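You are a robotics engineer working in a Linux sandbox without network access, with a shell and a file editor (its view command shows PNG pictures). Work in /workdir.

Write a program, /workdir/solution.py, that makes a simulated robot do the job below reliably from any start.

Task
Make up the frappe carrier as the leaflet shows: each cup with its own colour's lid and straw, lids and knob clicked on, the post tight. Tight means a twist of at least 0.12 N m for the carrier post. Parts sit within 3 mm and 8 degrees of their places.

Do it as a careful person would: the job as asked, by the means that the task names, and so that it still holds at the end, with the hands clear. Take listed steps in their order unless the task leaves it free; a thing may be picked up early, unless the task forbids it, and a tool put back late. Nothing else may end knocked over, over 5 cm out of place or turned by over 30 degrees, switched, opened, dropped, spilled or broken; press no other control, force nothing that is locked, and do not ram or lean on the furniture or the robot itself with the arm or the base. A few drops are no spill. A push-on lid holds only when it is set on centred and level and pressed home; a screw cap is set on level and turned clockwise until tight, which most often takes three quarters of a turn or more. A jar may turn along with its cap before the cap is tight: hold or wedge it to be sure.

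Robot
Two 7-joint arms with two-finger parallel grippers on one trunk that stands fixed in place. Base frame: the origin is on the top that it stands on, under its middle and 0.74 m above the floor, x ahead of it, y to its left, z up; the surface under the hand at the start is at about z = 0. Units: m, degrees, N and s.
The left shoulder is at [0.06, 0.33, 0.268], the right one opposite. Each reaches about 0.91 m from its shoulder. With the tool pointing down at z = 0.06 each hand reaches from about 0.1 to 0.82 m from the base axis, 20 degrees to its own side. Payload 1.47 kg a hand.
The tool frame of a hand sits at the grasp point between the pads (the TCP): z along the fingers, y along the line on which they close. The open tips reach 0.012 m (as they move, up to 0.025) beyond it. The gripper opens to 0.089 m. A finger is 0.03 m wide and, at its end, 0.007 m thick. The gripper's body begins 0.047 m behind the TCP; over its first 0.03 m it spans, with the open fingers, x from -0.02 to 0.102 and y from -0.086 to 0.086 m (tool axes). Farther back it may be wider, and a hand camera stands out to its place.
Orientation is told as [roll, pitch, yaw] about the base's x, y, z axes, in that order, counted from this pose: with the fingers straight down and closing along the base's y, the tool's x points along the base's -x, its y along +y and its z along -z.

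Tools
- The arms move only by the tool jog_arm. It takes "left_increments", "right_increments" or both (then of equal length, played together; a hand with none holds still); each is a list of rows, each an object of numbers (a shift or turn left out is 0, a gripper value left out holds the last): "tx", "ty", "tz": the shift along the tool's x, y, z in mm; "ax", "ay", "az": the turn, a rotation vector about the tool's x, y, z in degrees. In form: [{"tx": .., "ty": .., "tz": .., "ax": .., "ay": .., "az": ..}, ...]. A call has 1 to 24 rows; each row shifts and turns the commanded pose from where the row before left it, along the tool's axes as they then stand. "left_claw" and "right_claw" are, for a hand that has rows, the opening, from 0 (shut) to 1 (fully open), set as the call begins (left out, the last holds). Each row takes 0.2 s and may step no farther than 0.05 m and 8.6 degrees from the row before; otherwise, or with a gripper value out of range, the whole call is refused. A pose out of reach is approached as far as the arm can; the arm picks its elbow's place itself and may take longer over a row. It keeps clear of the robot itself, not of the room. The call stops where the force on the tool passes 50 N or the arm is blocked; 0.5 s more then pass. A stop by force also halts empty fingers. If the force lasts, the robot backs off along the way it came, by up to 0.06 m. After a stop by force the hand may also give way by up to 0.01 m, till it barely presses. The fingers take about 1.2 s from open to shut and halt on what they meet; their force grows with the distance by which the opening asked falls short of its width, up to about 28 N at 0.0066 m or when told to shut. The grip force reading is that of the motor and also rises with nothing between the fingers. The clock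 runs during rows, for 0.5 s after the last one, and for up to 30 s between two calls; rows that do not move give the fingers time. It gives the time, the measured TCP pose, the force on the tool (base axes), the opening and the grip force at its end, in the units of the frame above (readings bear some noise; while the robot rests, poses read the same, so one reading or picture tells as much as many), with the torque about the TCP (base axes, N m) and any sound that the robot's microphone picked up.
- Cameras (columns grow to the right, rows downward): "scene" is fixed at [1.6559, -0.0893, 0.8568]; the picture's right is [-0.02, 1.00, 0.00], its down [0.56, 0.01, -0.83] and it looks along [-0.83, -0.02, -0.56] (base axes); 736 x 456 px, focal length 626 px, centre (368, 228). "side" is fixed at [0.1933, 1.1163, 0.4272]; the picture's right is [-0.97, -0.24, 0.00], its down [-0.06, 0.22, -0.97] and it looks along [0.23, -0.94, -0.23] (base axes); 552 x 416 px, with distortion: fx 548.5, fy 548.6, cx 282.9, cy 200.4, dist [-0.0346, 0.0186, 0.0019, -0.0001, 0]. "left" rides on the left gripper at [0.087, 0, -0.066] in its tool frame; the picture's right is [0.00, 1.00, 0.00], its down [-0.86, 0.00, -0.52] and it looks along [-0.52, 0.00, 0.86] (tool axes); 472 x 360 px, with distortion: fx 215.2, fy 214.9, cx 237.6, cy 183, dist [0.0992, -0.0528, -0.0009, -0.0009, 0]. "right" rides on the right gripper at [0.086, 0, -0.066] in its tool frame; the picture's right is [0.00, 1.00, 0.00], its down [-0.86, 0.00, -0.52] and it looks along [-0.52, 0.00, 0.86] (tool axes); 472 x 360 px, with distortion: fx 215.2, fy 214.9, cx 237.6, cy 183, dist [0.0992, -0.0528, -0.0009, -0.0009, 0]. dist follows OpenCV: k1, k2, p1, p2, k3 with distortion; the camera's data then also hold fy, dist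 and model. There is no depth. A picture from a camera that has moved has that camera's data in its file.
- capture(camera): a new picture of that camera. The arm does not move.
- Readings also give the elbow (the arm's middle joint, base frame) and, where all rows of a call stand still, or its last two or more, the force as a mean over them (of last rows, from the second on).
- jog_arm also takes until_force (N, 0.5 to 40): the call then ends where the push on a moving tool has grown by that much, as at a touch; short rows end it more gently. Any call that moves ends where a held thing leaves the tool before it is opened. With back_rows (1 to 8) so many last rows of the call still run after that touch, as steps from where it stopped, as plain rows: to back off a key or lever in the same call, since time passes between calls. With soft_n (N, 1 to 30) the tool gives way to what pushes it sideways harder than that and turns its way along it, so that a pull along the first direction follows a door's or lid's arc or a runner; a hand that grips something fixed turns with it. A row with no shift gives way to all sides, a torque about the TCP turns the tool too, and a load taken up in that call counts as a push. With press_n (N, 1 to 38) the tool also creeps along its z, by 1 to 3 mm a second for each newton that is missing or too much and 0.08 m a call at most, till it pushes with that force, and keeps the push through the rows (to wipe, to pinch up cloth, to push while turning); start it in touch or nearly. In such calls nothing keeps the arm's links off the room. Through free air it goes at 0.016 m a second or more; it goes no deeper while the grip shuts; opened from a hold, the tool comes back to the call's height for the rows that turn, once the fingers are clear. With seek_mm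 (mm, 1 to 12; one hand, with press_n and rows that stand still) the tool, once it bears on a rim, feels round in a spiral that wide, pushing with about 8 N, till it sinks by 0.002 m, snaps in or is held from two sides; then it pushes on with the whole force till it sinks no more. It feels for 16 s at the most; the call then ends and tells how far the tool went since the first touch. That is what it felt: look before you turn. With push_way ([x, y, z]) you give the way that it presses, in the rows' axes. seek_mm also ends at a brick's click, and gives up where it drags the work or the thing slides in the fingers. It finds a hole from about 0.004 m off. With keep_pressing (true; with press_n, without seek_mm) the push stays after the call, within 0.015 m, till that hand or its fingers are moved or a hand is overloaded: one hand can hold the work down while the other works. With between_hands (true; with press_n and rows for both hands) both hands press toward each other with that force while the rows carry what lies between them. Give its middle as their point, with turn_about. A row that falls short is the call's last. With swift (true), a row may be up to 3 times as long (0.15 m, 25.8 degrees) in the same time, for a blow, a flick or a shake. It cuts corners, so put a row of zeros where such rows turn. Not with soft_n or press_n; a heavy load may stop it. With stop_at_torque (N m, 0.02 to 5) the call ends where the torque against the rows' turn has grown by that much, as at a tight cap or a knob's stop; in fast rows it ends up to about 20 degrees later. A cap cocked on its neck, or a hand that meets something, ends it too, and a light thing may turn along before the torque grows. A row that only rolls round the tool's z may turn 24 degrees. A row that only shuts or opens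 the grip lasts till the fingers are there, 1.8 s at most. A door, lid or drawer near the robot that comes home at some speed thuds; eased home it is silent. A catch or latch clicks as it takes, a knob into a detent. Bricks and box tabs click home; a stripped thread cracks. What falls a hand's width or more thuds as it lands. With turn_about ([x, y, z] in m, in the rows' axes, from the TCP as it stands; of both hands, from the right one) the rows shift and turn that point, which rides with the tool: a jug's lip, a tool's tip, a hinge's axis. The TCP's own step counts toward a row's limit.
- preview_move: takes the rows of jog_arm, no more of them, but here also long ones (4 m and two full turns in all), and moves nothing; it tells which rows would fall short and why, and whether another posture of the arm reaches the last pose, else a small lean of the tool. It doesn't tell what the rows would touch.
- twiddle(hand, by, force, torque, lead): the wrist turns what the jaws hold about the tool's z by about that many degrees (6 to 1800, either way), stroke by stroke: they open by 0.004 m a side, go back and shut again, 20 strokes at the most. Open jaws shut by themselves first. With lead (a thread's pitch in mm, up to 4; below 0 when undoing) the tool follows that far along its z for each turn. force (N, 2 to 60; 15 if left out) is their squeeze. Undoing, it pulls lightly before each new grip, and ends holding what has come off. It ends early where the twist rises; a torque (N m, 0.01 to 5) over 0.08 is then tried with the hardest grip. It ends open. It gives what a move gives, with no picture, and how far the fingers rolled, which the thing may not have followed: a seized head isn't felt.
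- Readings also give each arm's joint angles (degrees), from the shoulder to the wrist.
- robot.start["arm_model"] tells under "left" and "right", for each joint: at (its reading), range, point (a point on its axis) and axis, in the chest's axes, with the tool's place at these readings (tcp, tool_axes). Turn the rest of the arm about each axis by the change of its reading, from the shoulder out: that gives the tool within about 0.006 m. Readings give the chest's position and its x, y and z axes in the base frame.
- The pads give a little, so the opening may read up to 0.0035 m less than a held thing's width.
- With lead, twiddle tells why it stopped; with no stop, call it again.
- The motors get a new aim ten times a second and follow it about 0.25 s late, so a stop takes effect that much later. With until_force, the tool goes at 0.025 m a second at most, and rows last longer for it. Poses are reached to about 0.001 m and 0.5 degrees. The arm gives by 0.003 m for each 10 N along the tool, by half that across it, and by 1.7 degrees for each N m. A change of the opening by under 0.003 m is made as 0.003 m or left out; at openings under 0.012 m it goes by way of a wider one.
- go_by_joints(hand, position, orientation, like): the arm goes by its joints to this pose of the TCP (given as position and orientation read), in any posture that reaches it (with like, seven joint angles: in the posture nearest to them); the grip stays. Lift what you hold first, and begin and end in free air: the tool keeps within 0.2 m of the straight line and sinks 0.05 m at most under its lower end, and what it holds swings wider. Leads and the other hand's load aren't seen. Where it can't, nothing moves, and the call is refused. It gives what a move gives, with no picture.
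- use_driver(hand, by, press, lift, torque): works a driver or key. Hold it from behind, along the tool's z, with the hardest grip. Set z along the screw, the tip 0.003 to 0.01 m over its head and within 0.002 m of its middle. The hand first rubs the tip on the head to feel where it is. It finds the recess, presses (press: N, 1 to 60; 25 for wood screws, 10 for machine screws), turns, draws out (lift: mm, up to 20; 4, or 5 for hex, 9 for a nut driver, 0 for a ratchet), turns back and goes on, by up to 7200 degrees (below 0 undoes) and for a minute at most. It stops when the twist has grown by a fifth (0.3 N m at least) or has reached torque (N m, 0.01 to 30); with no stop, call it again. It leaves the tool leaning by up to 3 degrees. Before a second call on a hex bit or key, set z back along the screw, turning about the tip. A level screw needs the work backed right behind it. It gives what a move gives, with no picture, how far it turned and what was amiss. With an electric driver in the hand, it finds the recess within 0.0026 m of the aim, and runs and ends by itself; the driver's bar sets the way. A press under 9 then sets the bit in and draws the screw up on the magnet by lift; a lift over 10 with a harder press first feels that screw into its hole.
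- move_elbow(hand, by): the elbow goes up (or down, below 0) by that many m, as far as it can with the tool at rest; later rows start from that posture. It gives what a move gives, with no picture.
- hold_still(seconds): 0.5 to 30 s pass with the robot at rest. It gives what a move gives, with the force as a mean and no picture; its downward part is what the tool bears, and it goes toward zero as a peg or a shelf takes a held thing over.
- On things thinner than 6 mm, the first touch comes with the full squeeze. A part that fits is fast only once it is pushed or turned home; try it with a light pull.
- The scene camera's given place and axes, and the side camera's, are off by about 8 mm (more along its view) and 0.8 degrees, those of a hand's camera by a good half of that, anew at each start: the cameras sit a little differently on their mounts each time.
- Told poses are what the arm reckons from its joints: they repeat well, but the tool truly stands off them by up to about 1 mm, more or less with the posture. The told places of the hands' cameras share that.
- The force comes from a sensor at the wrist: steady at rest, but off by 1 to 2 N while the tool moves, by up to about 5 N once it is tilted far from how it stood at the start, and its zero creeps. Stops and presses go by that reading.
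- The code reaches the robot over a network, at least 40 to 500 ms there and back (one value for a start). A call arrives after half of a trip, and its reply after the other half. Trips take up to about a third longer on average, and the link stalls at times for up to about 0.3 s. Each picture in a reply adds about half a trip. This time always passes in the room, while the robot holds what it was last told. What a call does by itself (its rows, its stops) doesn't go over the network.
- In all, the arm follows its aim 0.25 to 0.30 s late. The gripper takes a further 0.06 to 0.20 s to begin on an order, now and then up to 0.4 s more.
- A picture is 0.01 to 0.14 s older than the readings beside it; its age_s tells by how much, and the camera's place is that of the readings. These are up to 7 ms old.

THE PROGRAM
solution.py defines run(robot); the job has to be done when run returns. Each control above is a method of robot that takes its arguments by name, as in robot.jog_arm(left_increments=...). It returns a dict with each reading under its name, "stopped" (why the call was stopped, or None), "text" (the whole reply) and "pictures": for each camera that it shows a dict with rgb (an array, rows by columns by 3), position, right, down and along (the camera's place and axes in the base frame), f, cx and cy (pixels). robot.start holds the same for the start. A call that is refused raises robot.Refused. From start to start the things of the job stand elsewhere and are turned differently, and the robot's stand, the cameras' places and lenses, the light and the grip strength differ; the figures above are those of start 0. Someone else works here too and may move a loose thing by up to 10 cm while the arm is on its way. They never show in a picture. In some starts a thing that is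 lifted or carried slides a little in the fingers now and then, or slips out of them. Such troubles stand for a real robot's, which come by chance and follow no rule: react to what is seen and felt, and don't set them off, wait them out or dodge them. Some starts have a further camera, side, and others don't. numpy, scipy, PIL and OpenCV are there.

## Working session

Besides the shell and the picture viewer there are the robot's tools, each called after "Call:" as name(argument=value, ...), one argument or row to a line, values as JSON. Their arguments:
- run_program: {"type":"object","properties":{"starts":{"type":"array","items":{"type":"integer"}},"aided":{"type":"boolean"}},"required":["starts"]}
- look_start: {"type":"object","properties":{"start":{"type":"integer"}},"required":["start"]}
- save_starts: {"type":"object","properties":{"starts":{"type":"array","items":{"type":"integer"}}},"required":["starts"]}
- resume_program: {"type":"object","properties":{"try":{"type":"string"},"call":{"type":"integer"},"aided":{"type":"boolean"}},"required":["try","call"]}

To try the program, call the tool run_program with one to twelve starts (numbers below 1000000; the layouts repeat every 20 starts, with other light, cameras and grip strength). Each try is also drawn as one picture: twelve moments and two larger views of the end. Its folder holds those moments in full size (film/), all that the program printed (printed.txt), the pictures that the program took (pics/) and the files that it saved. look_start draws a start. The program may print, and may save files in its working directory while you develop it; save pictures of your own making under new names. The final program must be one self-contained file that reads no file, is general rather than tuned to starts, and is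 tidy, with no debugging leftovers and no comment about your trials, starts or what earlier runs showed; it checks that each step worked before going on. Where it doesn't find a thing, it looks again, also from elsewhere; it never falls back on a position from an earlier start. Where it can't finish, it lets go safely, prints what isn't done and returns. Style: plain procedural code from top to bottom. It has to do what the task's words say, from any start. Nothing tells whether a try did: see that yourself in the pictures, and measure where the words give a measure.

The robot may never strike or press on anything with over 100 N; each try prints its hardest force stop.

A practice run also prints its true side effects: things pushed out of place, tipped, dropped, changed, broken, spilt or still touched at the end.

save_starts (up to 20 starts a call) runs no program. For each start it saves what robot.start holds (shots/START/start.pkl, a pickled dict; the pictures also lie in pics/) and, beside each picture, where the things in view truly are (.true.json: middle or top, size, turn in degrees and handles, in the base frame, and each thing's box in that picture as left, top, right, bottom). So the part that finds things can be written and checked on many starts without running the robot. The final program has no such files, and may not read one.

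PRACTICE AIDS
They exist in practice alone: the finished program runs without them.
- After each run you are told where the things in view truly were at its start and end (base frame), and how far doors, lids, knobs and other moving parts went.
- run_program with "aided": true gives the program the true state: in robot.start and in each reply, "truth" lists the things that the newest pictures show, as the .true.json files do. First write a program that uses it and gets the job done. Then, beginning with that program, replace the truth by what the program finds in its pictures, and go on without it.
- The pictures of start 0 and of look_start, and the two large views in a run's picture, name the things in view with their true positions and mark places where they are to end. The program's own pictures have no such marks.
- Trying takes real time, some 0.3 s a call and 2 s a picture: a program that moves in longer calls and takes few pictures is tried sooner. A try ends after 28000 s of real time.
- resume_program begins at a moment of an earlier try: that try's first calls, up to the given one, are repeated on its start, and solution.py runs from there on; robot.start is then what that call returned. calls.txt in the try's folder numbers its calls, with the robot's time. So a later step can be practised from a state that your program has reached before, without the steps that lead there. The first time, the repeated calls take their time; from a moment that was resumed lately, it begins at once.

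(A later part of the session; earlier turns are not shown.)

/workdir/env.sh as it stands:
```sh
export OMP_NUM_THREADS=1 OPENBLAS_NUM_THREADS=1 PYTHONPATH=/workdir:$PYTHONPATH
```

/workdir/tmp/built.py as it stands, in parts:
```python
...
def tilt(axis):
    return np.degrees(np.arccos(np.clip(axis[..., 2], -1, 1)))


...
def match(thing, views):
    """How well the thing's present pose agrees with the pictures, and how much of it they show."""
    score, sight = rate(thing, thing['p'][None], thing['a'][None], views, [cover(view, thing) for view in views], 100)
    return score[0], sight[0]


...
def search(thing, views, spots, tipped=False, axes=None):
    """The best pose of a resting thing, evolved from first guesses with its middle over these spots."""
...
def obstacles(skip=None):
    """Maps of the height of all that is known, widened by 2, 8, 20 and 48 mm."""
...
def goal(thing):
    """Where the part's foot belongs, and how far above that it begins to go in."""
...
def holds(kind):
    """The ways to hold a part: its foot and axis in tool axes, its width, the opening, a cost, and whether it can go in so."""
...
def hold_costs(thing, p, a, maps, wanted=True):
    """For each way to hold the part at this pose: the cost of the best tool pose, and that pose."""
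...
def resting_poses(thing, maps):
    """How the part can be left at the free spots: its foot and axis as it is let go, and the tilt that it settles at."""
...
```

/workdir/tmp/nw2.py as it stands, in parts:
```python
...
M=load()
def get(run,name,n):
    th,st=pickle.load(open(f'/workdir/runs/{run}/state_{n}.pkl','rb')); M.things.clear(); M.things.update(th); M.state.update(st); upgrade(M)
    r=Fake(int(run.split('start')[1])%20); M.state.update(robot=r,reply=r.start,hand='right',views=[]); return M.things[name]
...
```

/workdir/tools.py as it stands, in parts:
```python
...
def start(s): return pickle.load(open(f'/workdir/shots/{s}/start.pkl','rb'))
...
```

```bash
cd /workdir && . ./env.sh && python3 tmp/nw.py 014 && cat > tmp/nw4.py <<'E'
__import__('sys').path.insert(0,'/workdir/tmp')
from nw2 import *
for run,name,n in [('014_start17','milk pot 2',255),('014_start28','milk pot 3',235),('014_start19','green lid',963)]:
    t=get(run,name,n); maps=M.obstacles(t); feet,axes,w,gaps,own,fit=M.holds(t['kind']); lean=np.degrees(np.arctan2(-axes[:,0],-axes[:,2])).round()
    here=M.hold_costs(t,t['p'],t['a'],maps)[0]; on=M.hold_costs(t,M.goal(t)[0],M.UP,maps,fit)[0]
    H=np.flatnonzero(np.isfinite(here)); print(run,name,t['p'],M.tilt(t['a']),'here',[(int(i),int(lean[i])) for i in H], 'on',np.isfinite(on).sum())
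    for p,a,s in M.resting_poses(t,maps):
        c=M.hold_costs(t,p,a,maps)[0]; print('   ',p.round(3),M.tilt(a).round(),s,'both',np.isfinite(c+here).sum(),'on',np.isfinite(c+on).sum(),'any',np.isfinite(c).sum())
E
python3 tmp/nw4.py 2>&1 | cut -c1-250 | awk 'NR%1==0' | grep -v "both 0 on 0" | head -90
```

```text
014_start12 post 137 [ 0.7167 -0.0407  0.0036] 87.0
014_start12 milk pot 4 403 [0.3408 0.0922 0.0223] 82.0
014_start12 sugar tin 494 [ 0.3275 -0.0766  0.0277] 90.0
014_start17 milk pot 2 255 [ 0.4909 -0.2123  0.0427] 111.0
014_start18 milk pot 3 218 [0.2183 0.137  0.0225] 84.0
014_start19 milk pot 4 523 [0.1573 0.0665 0.0073] 0.0
014_start19 green lid 963 [ 0.5849 -0.2852  0.0299] 180.0
014_start28 post 97 [ 0.2461 -0.1371  0.0091] 90.0
014_start28 milk pot 3 235 [ 0.1461 -0.1023  0.0141] 83.0
014_start28 coffee tin 458 [0.2933 0.066  0.0285] 92.0
014_start28 yellow cup 579 [ 0.458  -0.3357  0.0235] 88.0
014_start30 milk pot 3 377 [0.131  0.1596 0.0206] 61.0
014_start31 milk pot 2 304 [ 0.4649 -0.2162  0.0295] 80.0
014_start31 milk pot 3 362 [ 0.5161 -0.0394  0.022 ] 83.0
014_start17 milk pot 2 [ 0.4909 -0.2123  0.0427] 110.99292432498576 here [(342, 110), (343, 110), (344, 110), (345, 110), (350, 120), (351, 120), (352, 120), (353, 120), (354, 120), (355, 120), (362, 135), (363, 135), (364, 135), (365, 135), (366, 13
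    [ 0.581 -0.306  0.008] 0.0 0 both 0 on 80 any 100
    [ 0.301 -0.246  0.   ] 0.0 0 both 0 on 78 any 100
    [ 0.221 -0.166  0.   ] 0.0 0 both 0 on 74 any 92
    [ 0.574 -0.294  0.022] 83.0 83 both 2 on 0 any 66
    [ 0.312 -0.255  0.014] 83.0 83 both 6 on 0 any 152
    [ 0.291 -0.237  0.014] 83.0 83 both 6 on 0 any 158
    [ 0.217 -0.153  0.014] 83.0 83 both 4 on 0 any 118
    [ 0.235 -0.17   0.014] 83.0 83 both 4 on 0 any 120
    [ 0.586 -0.306  0.013] 22.0 0 both 0 on 20 any 22
    [ 0.584 -0.301  0.013] 22.0 0 both 0 on 6 any 22
    [ 0.584 -0.31   0.013] 22.0 0 both 0 on 68 any 86
    [ 0.578 -0.302  0.013] 22.0 0 both 0 on 36 any 82
    [ 0.579 -0.311  0.013] 22.0 0 both 0 on 84 any 105
    [ 0.576 -0.306  0.013] 22.0 0 both 0 on 44 any 77
    [ 0.306 -0.244  0.005] 22.0 0 both 0 on 23 any 42
    [ 0.302 -0.241  0.005] 22.0 0 both 0 on 84 any 130
    [ 0.305 -0.249  0.005] 22.0 0 both 0 on 84 any 141
    [ 0.297 -0.243  0.005] 22.0 0 both 0 on 88 any 170
    [ 0.3   -0.251  0.005] 22.0 0 both 0 on 88 any 153
    [ 0.296 -0.248  0.005] 22.0 0 both 0 on 88 any 148
    [ 0.225 -0.162  0.005] 22.0 0 both 0 on 15 any 30
    [ 0.22  -0.161  0.005] 22.0 0 both 0 on 72 any 115
    [ 0.226 -0.167  0.005] 22.0 0 both 0 on 72 any 115
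    [ 0.216 -0.165  0.005] 22.0 0 both 0 on 88 any 168
    [ 0.222 -0.171  0.005] 22.0 0 both 0 on 88 any 168
    [ 0.217 -0.17   0.005] 22.0 0 both 0 on 88 any 148
    [ 0.595 -0.305  0.032] 105.0 83 both 1 on 0 any 7
    [ 0.587 -0.294  0.032] 105.0 83 both 1 on 0 any 1
    [ 0.574 -0.295  0.032] 105.0 83 both 18 on 0 any 89
    [ 0.568 -0.307  0.032] 105.0 83 both 2 on 0 any 3
    [ 0.314 -0.242  0.024] 105.0 83 both 10 on 0 any 73
    [ 0.304 -0.233  0.024] 105.0 83 both 11 on 0 any 127
    [ 0.311 -0.255  0.024] 105.0 83 both 20 on 0 any 196
    [ 0.291 -0.237  0.024] 105.0 83 both 20 on 0 any 199
    [ 0.299 -0.259  0.024] 105.0 83 both 2 on 0 any 131
    [ 0.288 -0.25   0.024] 105.0 83 both 6 on 0 any 72
    [ 0.231 -0.156  0.024] 105.0 83 both 12 on 0 any 75
    [ 0.217 -0.153  0.024] 105.0 83 both 20 on 0 any 170
    [ 0.234 -0.169  0.024] 105.0 83 both 20 on 0 any 170
    [ 0.208 -0.163  0.024] 105.0 83 both 20 on 0 any 173
    [ 0.225 -0.179  0.024] 105.0 83 both 20 on 0 any 173
    [ 0.212 -0.176  0.024] 105.0 83 both 5 on 0 any 58
    [ 0.581 -0.306  0.036] 180.0 180 both 6 on 0 any 41
    [ 0.301 -0.246  0.028] 180.0 180 both 4 on 0 any 54
    [ 0.221 -0.166  0.028] 180.0 180 both 4 on 0 any 49
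014_start28 milk pot 3 [ 0.1461 -0.1023  0.0141] 83.1672383132216 here [(66, 75), (67, 75), (68, 75), (69, 75), (70, 75), (71, 75), (78, 90), (79, 90), (80, 90), (81, 90), (82, 90), (83, 90), (90, 110), (91, 110), (92, 110), (93, 110), (96, -110), (9
    [ 0.301 -0.247  0.   ] 0.0 0 both 0 on 78 any 100
    [0.241 0.153 0.008] 0.0 0 both 0 on 77 any 97
    [ 0.121 -0.107  0.   ] 0.0 0 both 0 on 74 any 92
    [ 0.314 -0.243  0.014] 83.0 83 both 28 on 0 any 34
    [ 0.304 -0.234  0.014] 83.0 83 both 50 on 0 any 102
    [ 0.311 -0.256  0.014] 83.0 83 both 43 on 0 any 108
    [ 0.29  -0.238  0.014] 83.0 83 both 77 on 0 any 121
    [ 0.298 -0.261  0.014] 83.0 83 both 66 on 0 any 139
    [ 0.288 -0.252  0.014] 83.0 83 both 26 on 0 any 72
    [0.246 0.166 0.022] 83.0 83 both 22 on 0 any 36
    [0.232 0.163 0.022] 83.0 83 both 35 on 0 any 48
    [0.255 0.155 0.022] 83.0 83 both 41 on 0 any 59
    [0.227 0.15  0.022] 83.0 83 both 26 on 0 any 59
    [0.25  0.142 0.022] 83.0 83 both 17 on 0 any 51
    [ 0.125 -0.094  0.014] 83.0 83 both 36 on 0 any 38
    [ 0.111 -0.097  0.014] 83.0 83 both 14 on 0 any 63
    [ 0.134 -0.104  0.014] 83.0 83 both 47 on 0 any 70
    [ 0.107 -0.111  0.014] 83.0 83 both 28 on 0 any 91
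    [ 0.131 -0.117  0.014] 83.0 83 both 49 on 0 any 49
    [ 0.117 -0.121  0.014] 83.0 83 both 6 on 0 any 44
    [ 0.306 -0.246  0.005] 22.0 0 both 0 on 24 any 42
    [ 0.302 -0.242  0.005] 22.0 0 both 0 on 85 any 130
    [ 0.305 -0.251  0.005] 22.0 0 both 0 on 80 any 116
    [ 0.297 -0.244  0.005] 22.0 0 both 0 on 87 any 152
    [ 0.3   -0.252  0.005] 22.0 0 both 0 on 87 any 156
    [ 0.296 -0.249  0.005] 22.0 0 both 0 on 87 any 148
    [0.243 0.158 0.013] 22.0 0 both 0 on 12 any 41
    [0.238 0.157 0.013] 22.0 0 both 0 on 52 any 106
    [0.246 0.154 0.013] 22.0 0 both 0 on 40 any 76
    [0.236 0.152 0.013] 22.0 0 both 0 on 85 any 124
    [0.244 0.149 0.013] 22.0 0 both 0 on 87 any 142
    [0.239 0.148 0.013] 22.0 0 both 0 on 80 any 110
    [ 0.122 -0.102  0.005] 22.0 0 both 0 on 16 any 39
    [ 0.117 -0.104  0.005] 22.0 0 both 0 on 73 any 104
    [ 0.126 -0.106  0.005] 22.0 0 both 0 on 73 any 111
    [ 0.116 -0.109  0.005] 22.0 0 both 0 on 87 any 132
    [ 0.125 -0.111  0.005] 22.0 0 both 0 on 75 any 132
    [ 0.119 -0.112  0.005] 22.0 0 both 0 on 87 any 148
    [ 0.314 -0.243  0.024] 105.0 83 both 32 on 0 any 73
    [ 0.303 -0.234  0.024] 105.0 83 both 73 on 0 any 149
    [ 0.311 -0.256  0.024] 105.0 83 both 75 on 0 any 159
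    [ 0.291 -0.238  0.024] 105.0 83 both 64 on 0 any 165
    [ 0.298 -0.261  0.024] 105.0 83 both 64 on 0 any 164
```

View /workdir/tmp/o.png

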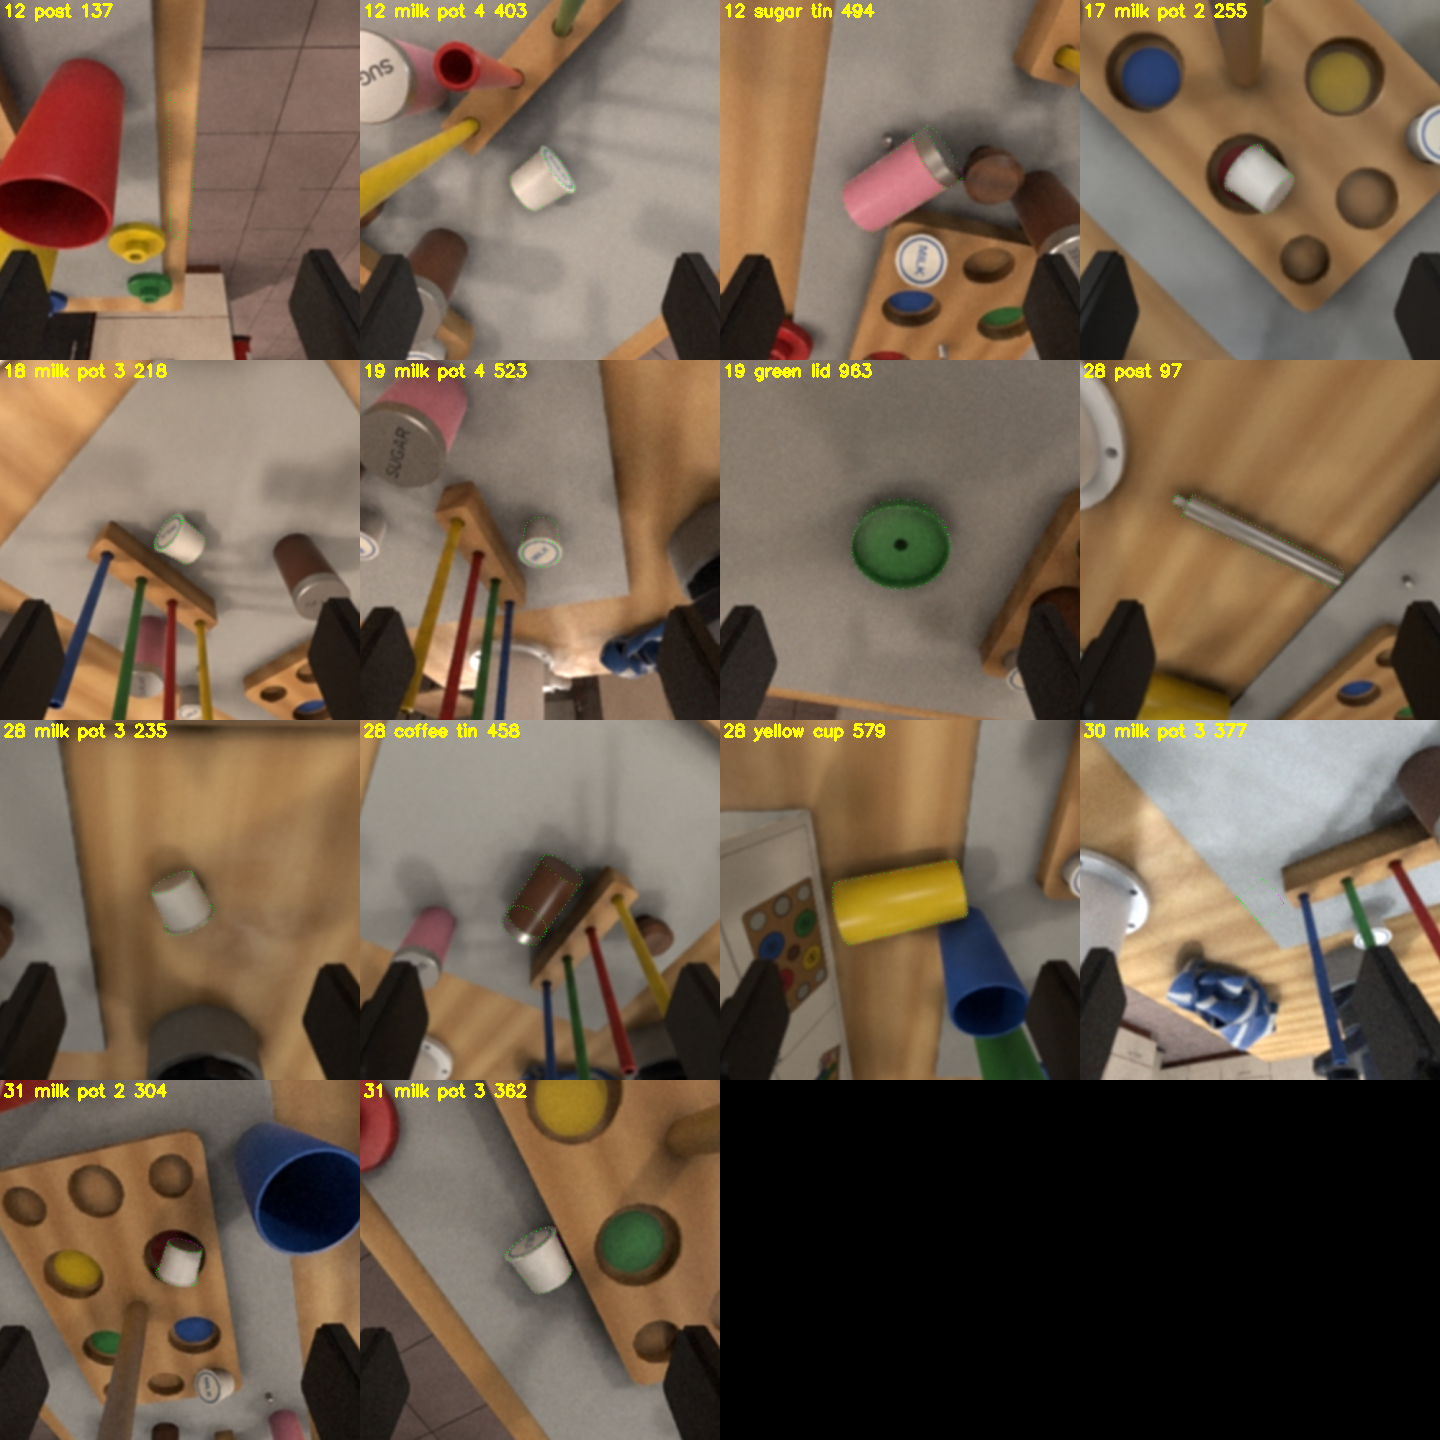

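```bash
cd /workdir && W=230 ./L 014_start12 72 90 | head -50; grep -n "^7[5-9] \|^8[0-5] " runs/014_start12/texts.txt | cut -c1-400
```

```text
 72 243.5 = look_at v24 
 72 243.5 look_at [0.15,-0.2756,0.03] 0.3000
 73 243.5 > j 22 {'claw': 1.0} [0.1463,-0.2488,0.2207] [0.1,0.3,-89.6] gap 0.0888 F [-0.1,0.0,-0.5] 
 73 248.2 look_at [0.15,-0.2756,0.03] 0.3000
 74 248.2 > j 16 {'claw': 1.0} [0.1453,-0.2541,0.2208] [0.1,0.1,-99.9] gap 0.0888 F [-0.1,0.2,-0.7] 
 74 250.3 look_at [0.15,-0.2756,0.03] 0.3000
 75 250.3 > j 9 {'claw': 1.0} [0.1331,-0.209,0.2207] [-0.3,-0.1,-75.0] gap 0.0888 F [0.2,-0.2,-0.8] 
 76 253.3 = look_at v25 
 76 253.3 = look_at v25 
 76 253.3 = look_at v25 
 76 253.3 look_at [0.15,-0.2756,0.03] 0.3000
 77 253.3 > j 19 {'claw': 1.0} [0.1257,-0.2401,0.2204] [0.0,0.2,-117.5] gap 0.0888 F [0.1,0.1,-0.5] 
 77 257.3 look_at [0.15,-0.2756,0.03] 0.3000
 78 257.3 > j 17 {'claw': 1.0} [0.2819,-0.2901,0.2485] [0.1,0.0,126.3] gap 0.0888 F [0.2,0.4,-0.6] 
 79 262.1 > j 17 {'claw': 1.0} [0.1887,-0.313,0.2483] [0.2,-0.1,74.9] gap 0.0888 F [-0.1,0.3,-0.1] 
 79 265.2 look_at [0.15,-0.2756,0.03] 0.3000
 80 265.2 > j 10 {'claw': 1.0} [0.1845,-0.321,0.2542] [0.2,0.0,76.6] gap 0.0888 F [0.1,0.2,-0.7] 
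 80 266.9 look_at [0.15,-0.2756,0.03] 0.3000
 81 266.9 > j 23 {'claw': 1.0} [0.1845,-0.3209,0.254] [0.3,0.0,76.5] gap 0.0888 F [0.0,0.3,-0.7] 
 81 269.0 PRINT Only 2 of 3 pictures were taken: the arm was stopped: it fell short
 81 269.0 = measure_carrier True m 0.13/0.0 v25 c [ 0.5046 -0.1026] 135.12 
 81 269.0 study post
 81 269.0 look_at [0.2125,-0.3232,0.0136] 0.2000
 82 269.0 > j 14 {'claw': 1.0} [0.1917,-0.3147,0.2502] [0.3,0.1,84.8] gap 0.0888 F [0.0,0.3,-0.8] 
 82 274.7 look_at [0.2125,-0.3232,0.0136] 0.2000
 83 274.7 > j 16 {'claw': 1.0} [0.193,-0.3051,0.2488] [0.1,0.8,92.0] gap 0.0888 F [0.0,0.1,-0.5] 
 83 276.6 look_at [0.2125,-0.3232,0.0136] 0.2000
 84 276.6 > j 24 {'claw': 1.0} [0.1957,-0.3021,0.2476] [0.7,1.2,99.1] gap 0.0888 F [-0.3,0.0,-0.5] 
 84 278.4 look_at [0.2125,-0.3232,0.0136] 0.2000
 84 278.4 PRINT Only 0 of 3 pictures were taken: there is no place to look from
 84 278.4 = study False post p [ 0.1484 -0.2739 0.0174] tilt 92.7 ERR [9.5 5.8 3.6] tt 90 m 0.70/1.0 v25 
 84 278.4 = measure_carrier True m 0.13/0.0 v25 c [ 0.5046 -0.1026] 135.12 
 84 278.4 study post
 84 278.4 look_at [0.228,-0.3195,0.0396] 0.2000
 85 278.4 > j 16 {'claw': 1.0} [0.1961,-0.3013,0.2466] [0.7,1.1,106.4] gap 0.0888 F [0.0,0.3,-0.7] 
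 85 283.6 look_at [0.228,-0.3195,0.0396] 0.2000
 86 283.6 > j 11 {'claw': 1.0} [0.2173,-0.2829,0.1389] [0.1,29.8,105.1] gap 0.0888 F [-1.1,-0.8,-0.8] 
 87 287.1 > move_elbow {'by': 0.06} [0.2174,-0.2832,0.1387] [0.1,29.7,105.1] gap 0.0888 F [-1.1,-0.9,-1.0] 
 88 289.0 = look_at v26 
 88 289.0 = look_at v26 
 88 289.0 look_at [0.228,-0.3195,0.0396] 0.2000
 89 289.0 > j 9 {'claw': 1.0} [0.2173,-0.283,0.1387] [-0.2,30.2,105.0] gap 0.0888 F [-1.2,-0.8,-0.8] 
 90 292.8 = look_at v27 
 90 292.8 look_at [0.228,-0.3195,0.0396] 0.2000
49:75 right joints allow a turn about the tool's z of: [110.0, -20.0]
50:77 right hand out of reach, approached as far as the arm can: row 7 (row 7: the arm would meet the robot's body; short by 0.004 m and 6.0 degrees) | right joints allow a turn about the tool's z of: [0.0, 0.0]
51:78 right joints allow a turn about the tool's z of: [150.0, -330.0]
52:79 right hand out of reach, approached as far as the arm can: row 8 (row 8: the arm would meet the robot's body; short by 0.009 m and 3.0 degrees) | right joints allow a turn about the tool's z of: [0.0, 0.0]
53:80 right hand out of reach, approached as far as the arm can: row 1 (row 1: the arm would meet the robot's body; short by 0.004 m and 1.0 degrees) | right joints allow a turn about the tool's z of: [0.0, 0.0]
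54:81 right hand out of reach, approached as far as the arm can: row 1 (row 1: the arm would meet the robot's body; short by 0.002 m and 7.0 degrees) | right joints allow a turn about the tool's z of: [0.0, 0.0]
55:82 right hand out of reach, approached as far as the arm can: row 2 (row 2: the arm would meet the robot's body; short by 0.019 m and 6.0 degrees) | right joints allow a turn about the tool's z of: [70.0, 0.0]
56:83 right hand out of reach, approached as far as the arm can: row 2 (row 2: the arm would meet the robot's body; short by 0.021 m and 6.0 degrees) | right joints allow a turn about the tool's z of: [70.0, 0.0]
57:84 right hand out of reach, approached as far as the arm can: row 2 (row 2: the arm would meet the robot's body; short by 0.018 m and 6.0 degrees) | right joints allow a turn about the tool's z of: [80.0, 0.0]
58:85 right hand out of reach, approached as far as the arm can: row 2 (row 2: the arm would meet the robot's body; short by 0.015 m and 6.0 degrees) | right joints allow a turn about the tool's z of: [80.0, 0.0]
```

```bash
cd /workdir && awk '$1+0>=764 && $1+0<=790' runs/014_start17/log.txt | cut -c1-260 | head -50; grep -n "^76[6-9] \|^77[0-5] " runs/014_start17/texts.txt | cut -c1-400; grep -n "refused" runs/014_start18/log.txt | head -5 | cut -c1-400
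```

```text
 764 2190.7     > jog_arm 3 {'until_force': 4} [0.4678, -0.0695, 0.1322] [-0.8, -20.4, -89.7] gap 0.0528 F [1.8, -0.3, -1.4] q [5, 24, 40, 107, -30, 73, -33]  
 765 2192.0     > jog_arm 10 {'until_force': 3} [0.468, -0.0697, 0.1211] [-0.7, -19.9, -89.8] gap 0.0528 F [1.7, -0.2, -1.4] q [4, 24, 39, 108, -31, 71, -32]  
 765 2194.6    = feel_for_seat [0.4688, -0.0728, 0.016] green cup p [ 0.4691 -0.0725  0.0197] tilt 0.2 held [31.9  2.2 96.3] 20.1 ERR [ -0.    1.3 -21.3] true tilt 0  
 766 2194.6    > jog_arm 7 {'until_force': 3} [0.4684, -0.0697, 0.1179] [-0.7, -19.8, -89.7] gap 0.0528 F [1.4, -0.1, -0.7] q [5, 25, 39, 108, -31, 70, -32]  STOP stopped in row 5 (right hand): the force on the tool changed by as much as was asked; the command
 766 2196.2   = lower True green cup p [ 0.4695 -0.0723  0.0165] tilt 0.3 held [31.9  2.2 96.3] 20.1 ERR [  0.4   1.4 -24.5] true tilt 0  
 767 2196.2   > jog_arm 1 {'right_claw': 0.78} [0.4684, -0.0697, 0.1178] [-0.7, -19.8, -89.7] gap 0.0687 F [1.3, 0.1, -1.1] q [5, 25, 39, 108, -31, 70, -32]  
 768 2197.5   > jog_arm 6  [0.468, -0.0698, 0.1781] [-0.7, -19.8, -89.7] gap 0.0687 F [1.9, -0.4, -1.0] q [4, 20, 40, 104, -27, 77, -36]  
 769 2199.4     = measure_carrier True   m 0.74/0.4 v197 c [ 0.4703 -0.1365] 134.88 
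 769 2199.4    = measure_seat 0.7969 green cup p [ 0.4689 -0.0722  0.0162] tilt 0.7 ERR [0.1 1.2 0.2] true tilt 0 m 0.80/0.9 v197 
 769 2199.4   = sits True green cup p [ 0.4689 -0.0722  0.0162] tilt 0.7 ERR [0.1 1.2 0.2] true tilt 0  
 769 2199.4  = put_in True green cup p [ 0.4689 -0.0722  0.0162] tilt 0.7 ERR [0.1 1.2 0.2] true tilt 0  cpu 4.6
 769 2199.4 = bring None green cup p [ 0.4689 -0.0722  0.0162] tilt 0.7 ERR [0.1 1.2 0.2] true tilt 0  cpu 25.2
 769 2199.4 CHECKPOINT 769 green cup
 769 2199.4 bring blue cup
 769 2199.4  take blue cup
 769 2199.4   study blue cup
 769 2199.4    look_at [0.4928, -0.3628, 0.0582] 0.2000
 770 2199.4     > jog_arm 3  [0.4678, -0.0693, 0.2455] [-0.8, -19.9, -89.6] gap 0.0687 F [1.5, -0.3, -1.0] q [4, 16, 41, 97, -24, 86, -40]  
 771 2203.3     > jog_arm 17 {'right_claw': 1.0} [0.5088, -0.3541, 0.1628] [-0.3, -0.2, -150.1] gap 0.0888 F [1.6, -0.3, -0.9] q [-21, 1, 18, 127, 0, 52, -33]  
 772 2207.3    = look_at v198    
 772 2207.3    look_at [0.4928, -0.3628, 0.0582] 0.2000
 773 2207.3     > jog_arm 20 {'right_claw': 1.0} [0.4933, -0.3809, 0.1635] [0.0, 0.0, 90.1] gap 0.0888 F [1.3, -0.4, -0.9] q [-22, -2, 15, 130, 0, 52, 83]  
 774 2212.8    = look_at v199    
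 774 2212.8    look_at [0.4928, -0.3628, 0.0582] 0.2000
 775 2212.8     > jog_arm 17 {'right_claw': 1.0} [0.4881, -0.3621, 0.1632] [0.1, 0.1, -154.5] gap 0.0888 F [1.8, -0.1, -0.7] q [-16, -3, 12, 132, 1, 51, -30]  
 776 2217.9     > jog_arm 16 {'right_claw': 1.0} [0.4841, -0.3464, 0.1632] [0.1, -0.3, -60.1] gap 0.0888 F [1.6, -0.2, -0.8] q [-11, -4, 9, 133, 0, 51, -122]  
 777 2221.8    = look_at v200    
 777 2221.8    = find (0.8418,[0.4927, -0.3626, 0.008],[0.0, 0.0, 1.0]) blue cup p [ 0.4928 -0.3628  0.0082] tilt 0.0 ERR [0.8 0.2 0.2] true tilt 0  
 777 2221.8    = adopt None blue cup p [ 0.4928 -0.3626  0.0083] tilt 0.0 ERR [0.8 0.4 0.3] true tilt 0  
 777 2221.8    = adopt None blue cup p [ 0.4928 -0.3626  0.0083] tilt 0.0 ERR [0.8 0.4 0.3] true tilt 0  
 777 2221.8   = study True blue cup p [ 0.4928 -0.3626  0.0083] tilt 0.0 ERR [0.8 0.4 0.3] true tilt 0 m 0.85/1.0 v200 cpu 5.1
 777 2221.8   = plan ([0.4976, -0.3632, 0.1088],..,0.0550,0.0690) blue cup p [ 0.4928 -0.3626  0.0083] tilt 0.0 ERR [0.8 0.4 0.3] true tilt 0  
 778 2221.8   > jog_arm 21 {'right_claw': 0.78} [0.4971, -0.3634, 0.1691] [-0.3, -30.2, 173.6] gap 0.0687 F [1.6, -0.2, -0.8] q [-11, 22, 7, 97, -1, 91, 3]  
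 779 2231.2   = locate True blue cup p [ 0.4936 -0.3628  0.0084] tilt 0.0 ERR [1.6 0.2 0.4] true tilt 0 m 0.83/1.0 v201 
 780 2231.2   > jog_arm 1  [0.499, -0.3634, 0.1636] [0.4, -29.8, 172.9] gap 0.0687 F [1.8, -0.4, -0.5] q [-11, 23, 7, 97, -1, 90, 4]  
 781 2233.6   > jog_arm 9 {'until_force': 5} [0.4975, -0.3632, 0.1212] [0.1, -30.0, 173.3] gap 0.0687 F [1.7, -0.4, -1.0] q [-11, 26, 7, 100, -2, 84, 4]  
 782 2236.1   > jog_arm 5 {'until_force': 5} [0.4988, -0.3634, 0.1089] [0.1, -30.0, 173.3] gap 0.0687 F [1.4, -0.3, -0.9] q [-11, 27, 7, 101, -2, 83, 4]  
 783 2237.7   > jog_arm 1 {'right_claw': 0.0} [0.4989, -0.3634, 0.1092] [0.1, -30.0, 173.3] gap 0.054 F [1.6, -0.3, -0.8] q [-11, 27, 7, 101, -2, 83, 4]  
 784 2239.8   = measure_grip 0.7182 blue cup p [ 0.4929 -0.3627  0.0081] tilt 0.3 held [45.3 -0.2 90.6] 29.7 ERR [1.1 0.2 0.1] true tilt 0 m 0.72/1.0 v202 
 784 2239.8  = take None blue cup p [ 0.4929 -0.3627  0.0081] tilt 0.3 held [45.3 -0.2 90.6] 29.7 ERR [1.1 0.2 0.1] true tilt 0  cpu 9.1
 784 2239.8  put_in blue cup
 784 2239.8   line_up blue cup
 785 2239.8    > jog_arm 2  [0.498, -0.3632, 0.142] [0.0, -30.0, 173.3] gap 0.054 F [1.4, -0.6, -1.9] q [-11, 24, 7, 99, -1, 87, 4]  
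 787 2242.8    INJECT blue cup
 788 2242.8    > jog_arm 1 {'right_claw': 0} [0.3434, -0.2511, 0.1457] [-0.8, -9.9, -118.3] gap 0.0 F [1.4, -0.4, -0.9] q [2, -23, 17, 152, 0, 58, -44]  
 788 2249.1  PRINT blue cup: the blue cup slipped out of the fingers
 788 2249.1  recover
 789 2249.1   > jog_arm 3 {'right_claw': 0.78} [0.3436, -0.2516, 0.196] [-0.9, -9.6, -118.2] gap 0.062 F [1.6, -0.4, -0.9] q [3, -28, 16, 147, 1, 68, -46]  
 789 2250.4   seek blue cup
 789 2250.4    look_at [0.3559, -0.2249, 0.03] 0.3000
556:766 right joints allow a turn about the tool's z of: [220.0, -160.0] | stopped in row 5 (right hand): the force on the tool changed by as much as was asked; the commanded pose now lies on the row's line, as far along as the tool got
557:767 right joints allow a turn about the tool's z of: [220.0, -160.0]
558:768 right joints allow a turn about the tool's z of: [220.0, -160.0]
559:770 right joints allow a turn about the tool's z of: [220.0, -160.0]
560:771 right joints allow a turn about the tool's z of: [200.0, -140.0]
561:773 right joints allow a turn about the tool's z of: [90.0, -250.0]
562:775 right joints allow a turn about the tool's z of: [200.0, -140.0]
1263: 657 1948.9  PRINT blue cup: go_by_joints was refused: it found no way there; nothing moved
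```

```bash
cd /workdir && . ./env.sh && cat > tmp/fs.py <<'E'
import glob,re,collections,numpy as np,pickle
C=collections.Counter(); rows=[]; good=[]
for d in sorted(glob.glob('runs/01[234]_*')):
    try: T={int(l.split()[0]):l for l in open(d+'/texts.txt') if l[0].isdigit()}
    except FileNotFoundError: continue
    for l in open(d+'/log.txt'):
        m=re.match(r'\s*(\d+).*> (jog_arm|move_elbow|go_by).*?(\[[^]]*\]) (\[[^]]*\]) gap.* q (\[[^]]*\])',l)
        if not m: continue
        n=int(m[1]); t=T.get(n,''); k=re.search(r'\(rows? [^:]*: ([^;]*);',t) if 'out of reach' in t else None
        if 'left j' in t: continue
        rec=(d[5:],n,eval(m[3]),eval(m[4]),eval(m[5]))
        if 'out of reach' in t: why=k[1] if k else t[:200]; C[why]+=1; rows.append((why,)+rec)
        else: good.append(rec)
print(C); pickle.dump((rows,good),open('tmp/fs.pkl','wb'))
last=None
for r in rows:
    if last and last[1]==r[1] and np.linalg.norm(np.subtract(last[3],r[3]))<0.02: continue
    last=r; print(r[0][:28],r[1][:3],r[1][9:],r[2],np.round(r[3],2).tolist(),np.round(r[4]).tolist(),r[5])
E
python3 tmp/fs.py | cut -c1-170 | head -100; python3 -c "
from dev import *
s=start(0); print({k:v for k,v in s['arm_model']['right'].items() if k in('range','at','point')})"
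```

```text
Counter({"the arm would meet the robot's body": 60, 'joint 6, 7 at its end (1 is at the shoulder)': 20, 'the arm is stretched': 15, 'joint 1 at its end (1 is at the shoul
the arm is stretched 012 22 345 [0.04, 0.13, 0.59] [-17.0, 37.0, -26.0] [54, 34, 54, 24, 16, 126, -49]
the arm would meet the robot 012 22 347 [-0.05, 0.05, 0.41] [-39.0, 38.0, -79.0] [32, -43, 32, 132, 72, 95, -60]
the arm would meet the robot 012 22 350 [-0.05, 0.05, 0.73] [-39.0, 38.0, -78.0] [31, -5, 37, 52, 60, 110, -14]
the arm would meet the robot 012 22 353 [-0.2, 0.17, 0.67] [-42.0, -28.0, -148.0] [65, 44, 120, 47, -54, 90, 120]
the arm is stretched 012 22 356 [-0.16, 0.2, 0.67] [-48.0, -8.0, -126.0] [80, 40, 111, 21, -56, 99, 78]
the arm would meet the robot 012 22 357 [-0.19, 0.15, 0.67] [-48.0, 9.0, -110.0] [58, 45, 126, 54, -51, 90, 70]
the arm is stretched 012 22 392 [0.18, 0.05, 0.54] [26.0, -18.0, -103.0] [81, 32, 42, 21, -67, 152, -13]
the arm is stretched 012 22 396 [0.15, 0.06, 0.55] [35.0, -12.0, -114.0] [91, 34, 35, 19, -72, 153, -3]
the arm would meet the robot 012 22 397 [0.04, -0.08, 0.43] [35.0, -10.0, -116.0] [70, -22, 33, 104, -14, 122, 26]
the arm would meet the robot 012 22 400 [0.04, -0.08, 0.53] [35.0, -10.0, -116.0] [67, -10, 40, 76, -22, 140, 24]
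the arm would meet the robot 012 22 402 [0.04, -0.05, 0.38] [36.0, -11.0, -115.0] [153, -15, -35, 106, -23, 121, 46]
the arm would meet the robot 012 22 405 [0.04, -0.05, 0.53] [35.0, -11.0, -115.0] [144, -1, -29, 70, -27, 142, 29]
joint 2, 7 at its end (1 is  012 24 316 [0.54, -0.37, 0.12] [32.0, -13.0, -61.0] [-103, -116, 78, 147, 130, 105, -175]
the arm is stretched 012 25 211 [0.24, 0.19, 0.53] [22.0, 4.0, -90.0] [83, 32, -7, 23, -18, 115, -21]
the arm would meet the other 012 25 212 [0.26, 0.28, 0.41] [22.0, -4.0, -77.0] [90, 41, -26, 36, -5, 98, -34]
the arm is stretched 012 25 227 [0.26, 0.2, 0.44] [-1.0, 0.0, -60.0] [71, 40, -6, 21, 5, 119, -51]
joint 1 at its end (1 is at  012 25 336 [0.24, 0.13, 0.23] [0.0, 0.0, -51.0] [176, -33, -92, 109, -34, 73, -35]
joint 1 at its end (1 is at  012 25 339 [0.25, 0.14, 0.3] [0.0, 0.0, -53.0] [176, -30, -90, 98, -30, 83, -37]
joint 1 at its end (1 is at  012 25 364 [0.31, 0.09, 0.12] [0.0, -10.0, -121.0] [176, -69, -90, 106, -63, 92, 42]
joint 1 at its end (1 is at  012 25 371 [0.31, 0.09, 0.09] [0.0, -10.0, -125.0] [175, -70, -93, 107, -65, 88, 46]
the arm would meet the robot 013 10 59 [0.14, -0.24, 0.2] [0.0, 0.0, -127.0] [38, -88, 8, 171, 8, 97, -13]
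the arm would meet the robot 013 10 63 [0.14, -0.2, 0.2] [0.0, 0.0, -7.0] [69, -75, -8, 168, -7, 87, -105]
the arm would meet the robot 013 10 69 [0.03, -0.15, 0.14] [-10.0, -32.0, -26.0] [78, -31, 37, 156, 2, 79, -46]
the arm would meet the robot 013 10 71 [0.03, -0.15, 0.18] [-10.0, -32.0, -26.0] [80, -34, 33, 152, 1, 86, -48]
the arm would meet the robot 013 10 72 [0.07, -0.22, 0.18] [28.0, -15.0, -87.0] [83, -73, 38, 169, 8, 95, -6]
the arm would meet the robot 013 10 75 [0.08, -0.24, 0.14] [0.0, -54.0, -101.0] [62, -16, 17, 156, 1, 94, -4]
the arm would meet the robot 013 10 78 [0.08, -0.24, 0.21] [0.0, -54.0, -104.0] [57, -27, 18, 151, 2, 109, -7]
the arm would meet the robot 014 12 73 [0.15, -0.25, 0.22] [0.0, 0.0, -90.0] [56, -86, -7, 167, -7, 98, -36]
the arm would meet the robot 014 12 77 [0.13, -0.24, 0.22] [0.0, 0.0, -118.0] [46, -88, 4, 168, 4, 100, -15]
the arm would meet the robot 014 12 79 [0.19, -0.31, 0.25] [0.0, -0.0, 75.0] [2, -79, 3, 162, 3, 97, 108]
the arm would meet the robot 014 12 112 [0.18, -0.34, 0.3] [0.0, 0.0, -96.0] [-19, -77, 4, 153, 5, 104, -101]
the arm would meet the other 014 14 387 [0.31, 0.17, 0.16] [0.0, -36.0, -60.0] [60, 44, 24, 68, -39, 100, -35]
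joint 6, 7 at its end (1 is  014 17 840 [0.46, -0.05, 0.27] [38.0, -17.0, -99.0] [10, 43, 70, 95, 102, -94, -175]
joint 6, 7 at its end (1 is  014 17 842 [0.44, -0.07, 0.28] [38.0, -18.0, -95.0] [3, 41, 78, 103, 102, -95, -175]
joint 6, 7 at its end (1 is  014 17 844 [0.38, -0.29, 0.2] [11.0, -29.0, -111.0] [-34, 43, 84, 121, 123, -94, -175]
joint 6, 7 at its end (1 is  014 17 846 [0.57, -0.36, 0.24] [-7.0, -6.0, 176.0] [-13, 53, 22, 40, 169, -95, -175]
852 right hand out of reach, 014 17 852 [0.63, -0.43, 0.16] [-0.0, -45.0, 15.0] [-65, 37, 61, 103, 156, -18, -16]
joint 6, 7 at its end (1 is  014 18 628 [0.29, -0.05, 0.33] [38.0, -21.0, -82.0] [1, 24, 94, 114, 120, -95, -176]
631 right hand out of reach, 014 18 631 [0.38, 0.03, 0.22] [0.0, 0.0, -135.0] [36, 34, 21, 73, 168, -75, -168]
joint 6, 7 at its end (1 is  014 18 633 [0.33, 0.01, 0.22] [0.0, 0.0, -82.0] [4, 64, 98, 96, 116, -95, -176]
joint 6, 7 at its end (1 is  014 18 639 [0.24, 0.02, 0.22] [0.0, 0.0, -65.0] [8, 65, 104, 108, 118, -95, -175]
649 right hand out of reach, 014 18 649 [0.35, -0.06, 0.16] [-0.0, 15.0, 105.0] [24, 30, 37, 99, 149, -71, -32]
joint 6, 7 at its end (1 is  014 18 652 [0.32, -0.07, 0.15] [9.0, -8.0, -67.0] [-10, 70, 100, 127, 103, -95, -176]
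joint 6, 7 at its end (1 is  014 18 655 [0.32, -0.05, 0.15] [7.0, -10.0, -69.0] [-3, 68, 96, 119, 106, -95, -175]
joint 5, 6, 7 at its end (1  014 18 659 [0.31, -0.23, 0.42] [-0.0, 0.0, -157.0] [-122, 10, 150, 94, 176, -95, -175]
the arm is stretched 014 29 448 [0.65, -0.33, 0.07] [-0.0, -29.0, 180.0] [5, 78, -32, 21, 29, 113, -6]
the arm is stretched 014 29 453 [0.64, -0.33, 0.09] [-0.0, -31.0, 180.0] [0, 71, 0, 28, 0, 112, 0]
the arm would meet the robot 014 30 493 [0.17, -0.36, 0.27] [0.0, 0.0, -132.0] [-17, -80, 0, 159, 1, 101, -65]
the arm would meet the robot 014 30 494 [0.19, -0.33, 0.27] [0.0, 0.0, 125.0] [-50, -86, 20, 156, 20, 108, 13]
the arm would meet the robot 014 30 528 [0.18, -0.38, 0.27] [-0.0, 0.0, 107.0] [-175, 78, 169, 157, -11, 101, 73]
531 right hand out of reach, 014 30 531 [0.21, -0.41, 0.31] [0.0, -0.0, 120.0] [-170, 69, 163, 148, -16, 100, 60]
the arm would meet the robot 014 30 533 [0.19, -0.36, 0.25] [0.0, -0.0, -142.0] [-132, 91, 155, 157, -27, 112, 0]
592 right hand out of reach, 014 30 592 [0.28, -0.47, 0.26] [0.0, -0.0, 60.0] [-170, 52, 149, 146, -24, 83, 113]
619 right hand out of reach, 014 30 619 [0.25, -0.46, 0.28] [0.0, 0.0, 60.0] [-173, 58, 153, 146, -22, 89, 113]
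629 right hand out of reach, 014 30 629 [0.72, -0.54, 0.14] [0.0, 0.0, 60.0] [-172, -68, 114, 49, 58, 88, 84]
{'at': [90.54, -58.94, -66.98, 113.6, -52.39, 95.76, -147.41], 'range': [[-175.0, 175.0], [-116.0, 118.0], [-175.0, 175.0], [-3.0, 181.0], [-175.0, 175.0], [-95.0, 178.0], [-175.0, 175.0]], 'point': [[0.06, -0.33, 0.0], [0.06, -0.33, 0.0], [0.0623, -0.581, 0.1512], [0.1106, -0.5699, 0.1688], [0.4268, -0.4408, 0.2503], [0.4268, -0.4408, 0.2503], [0.4908, -0.3998, 0.1533]]}
```

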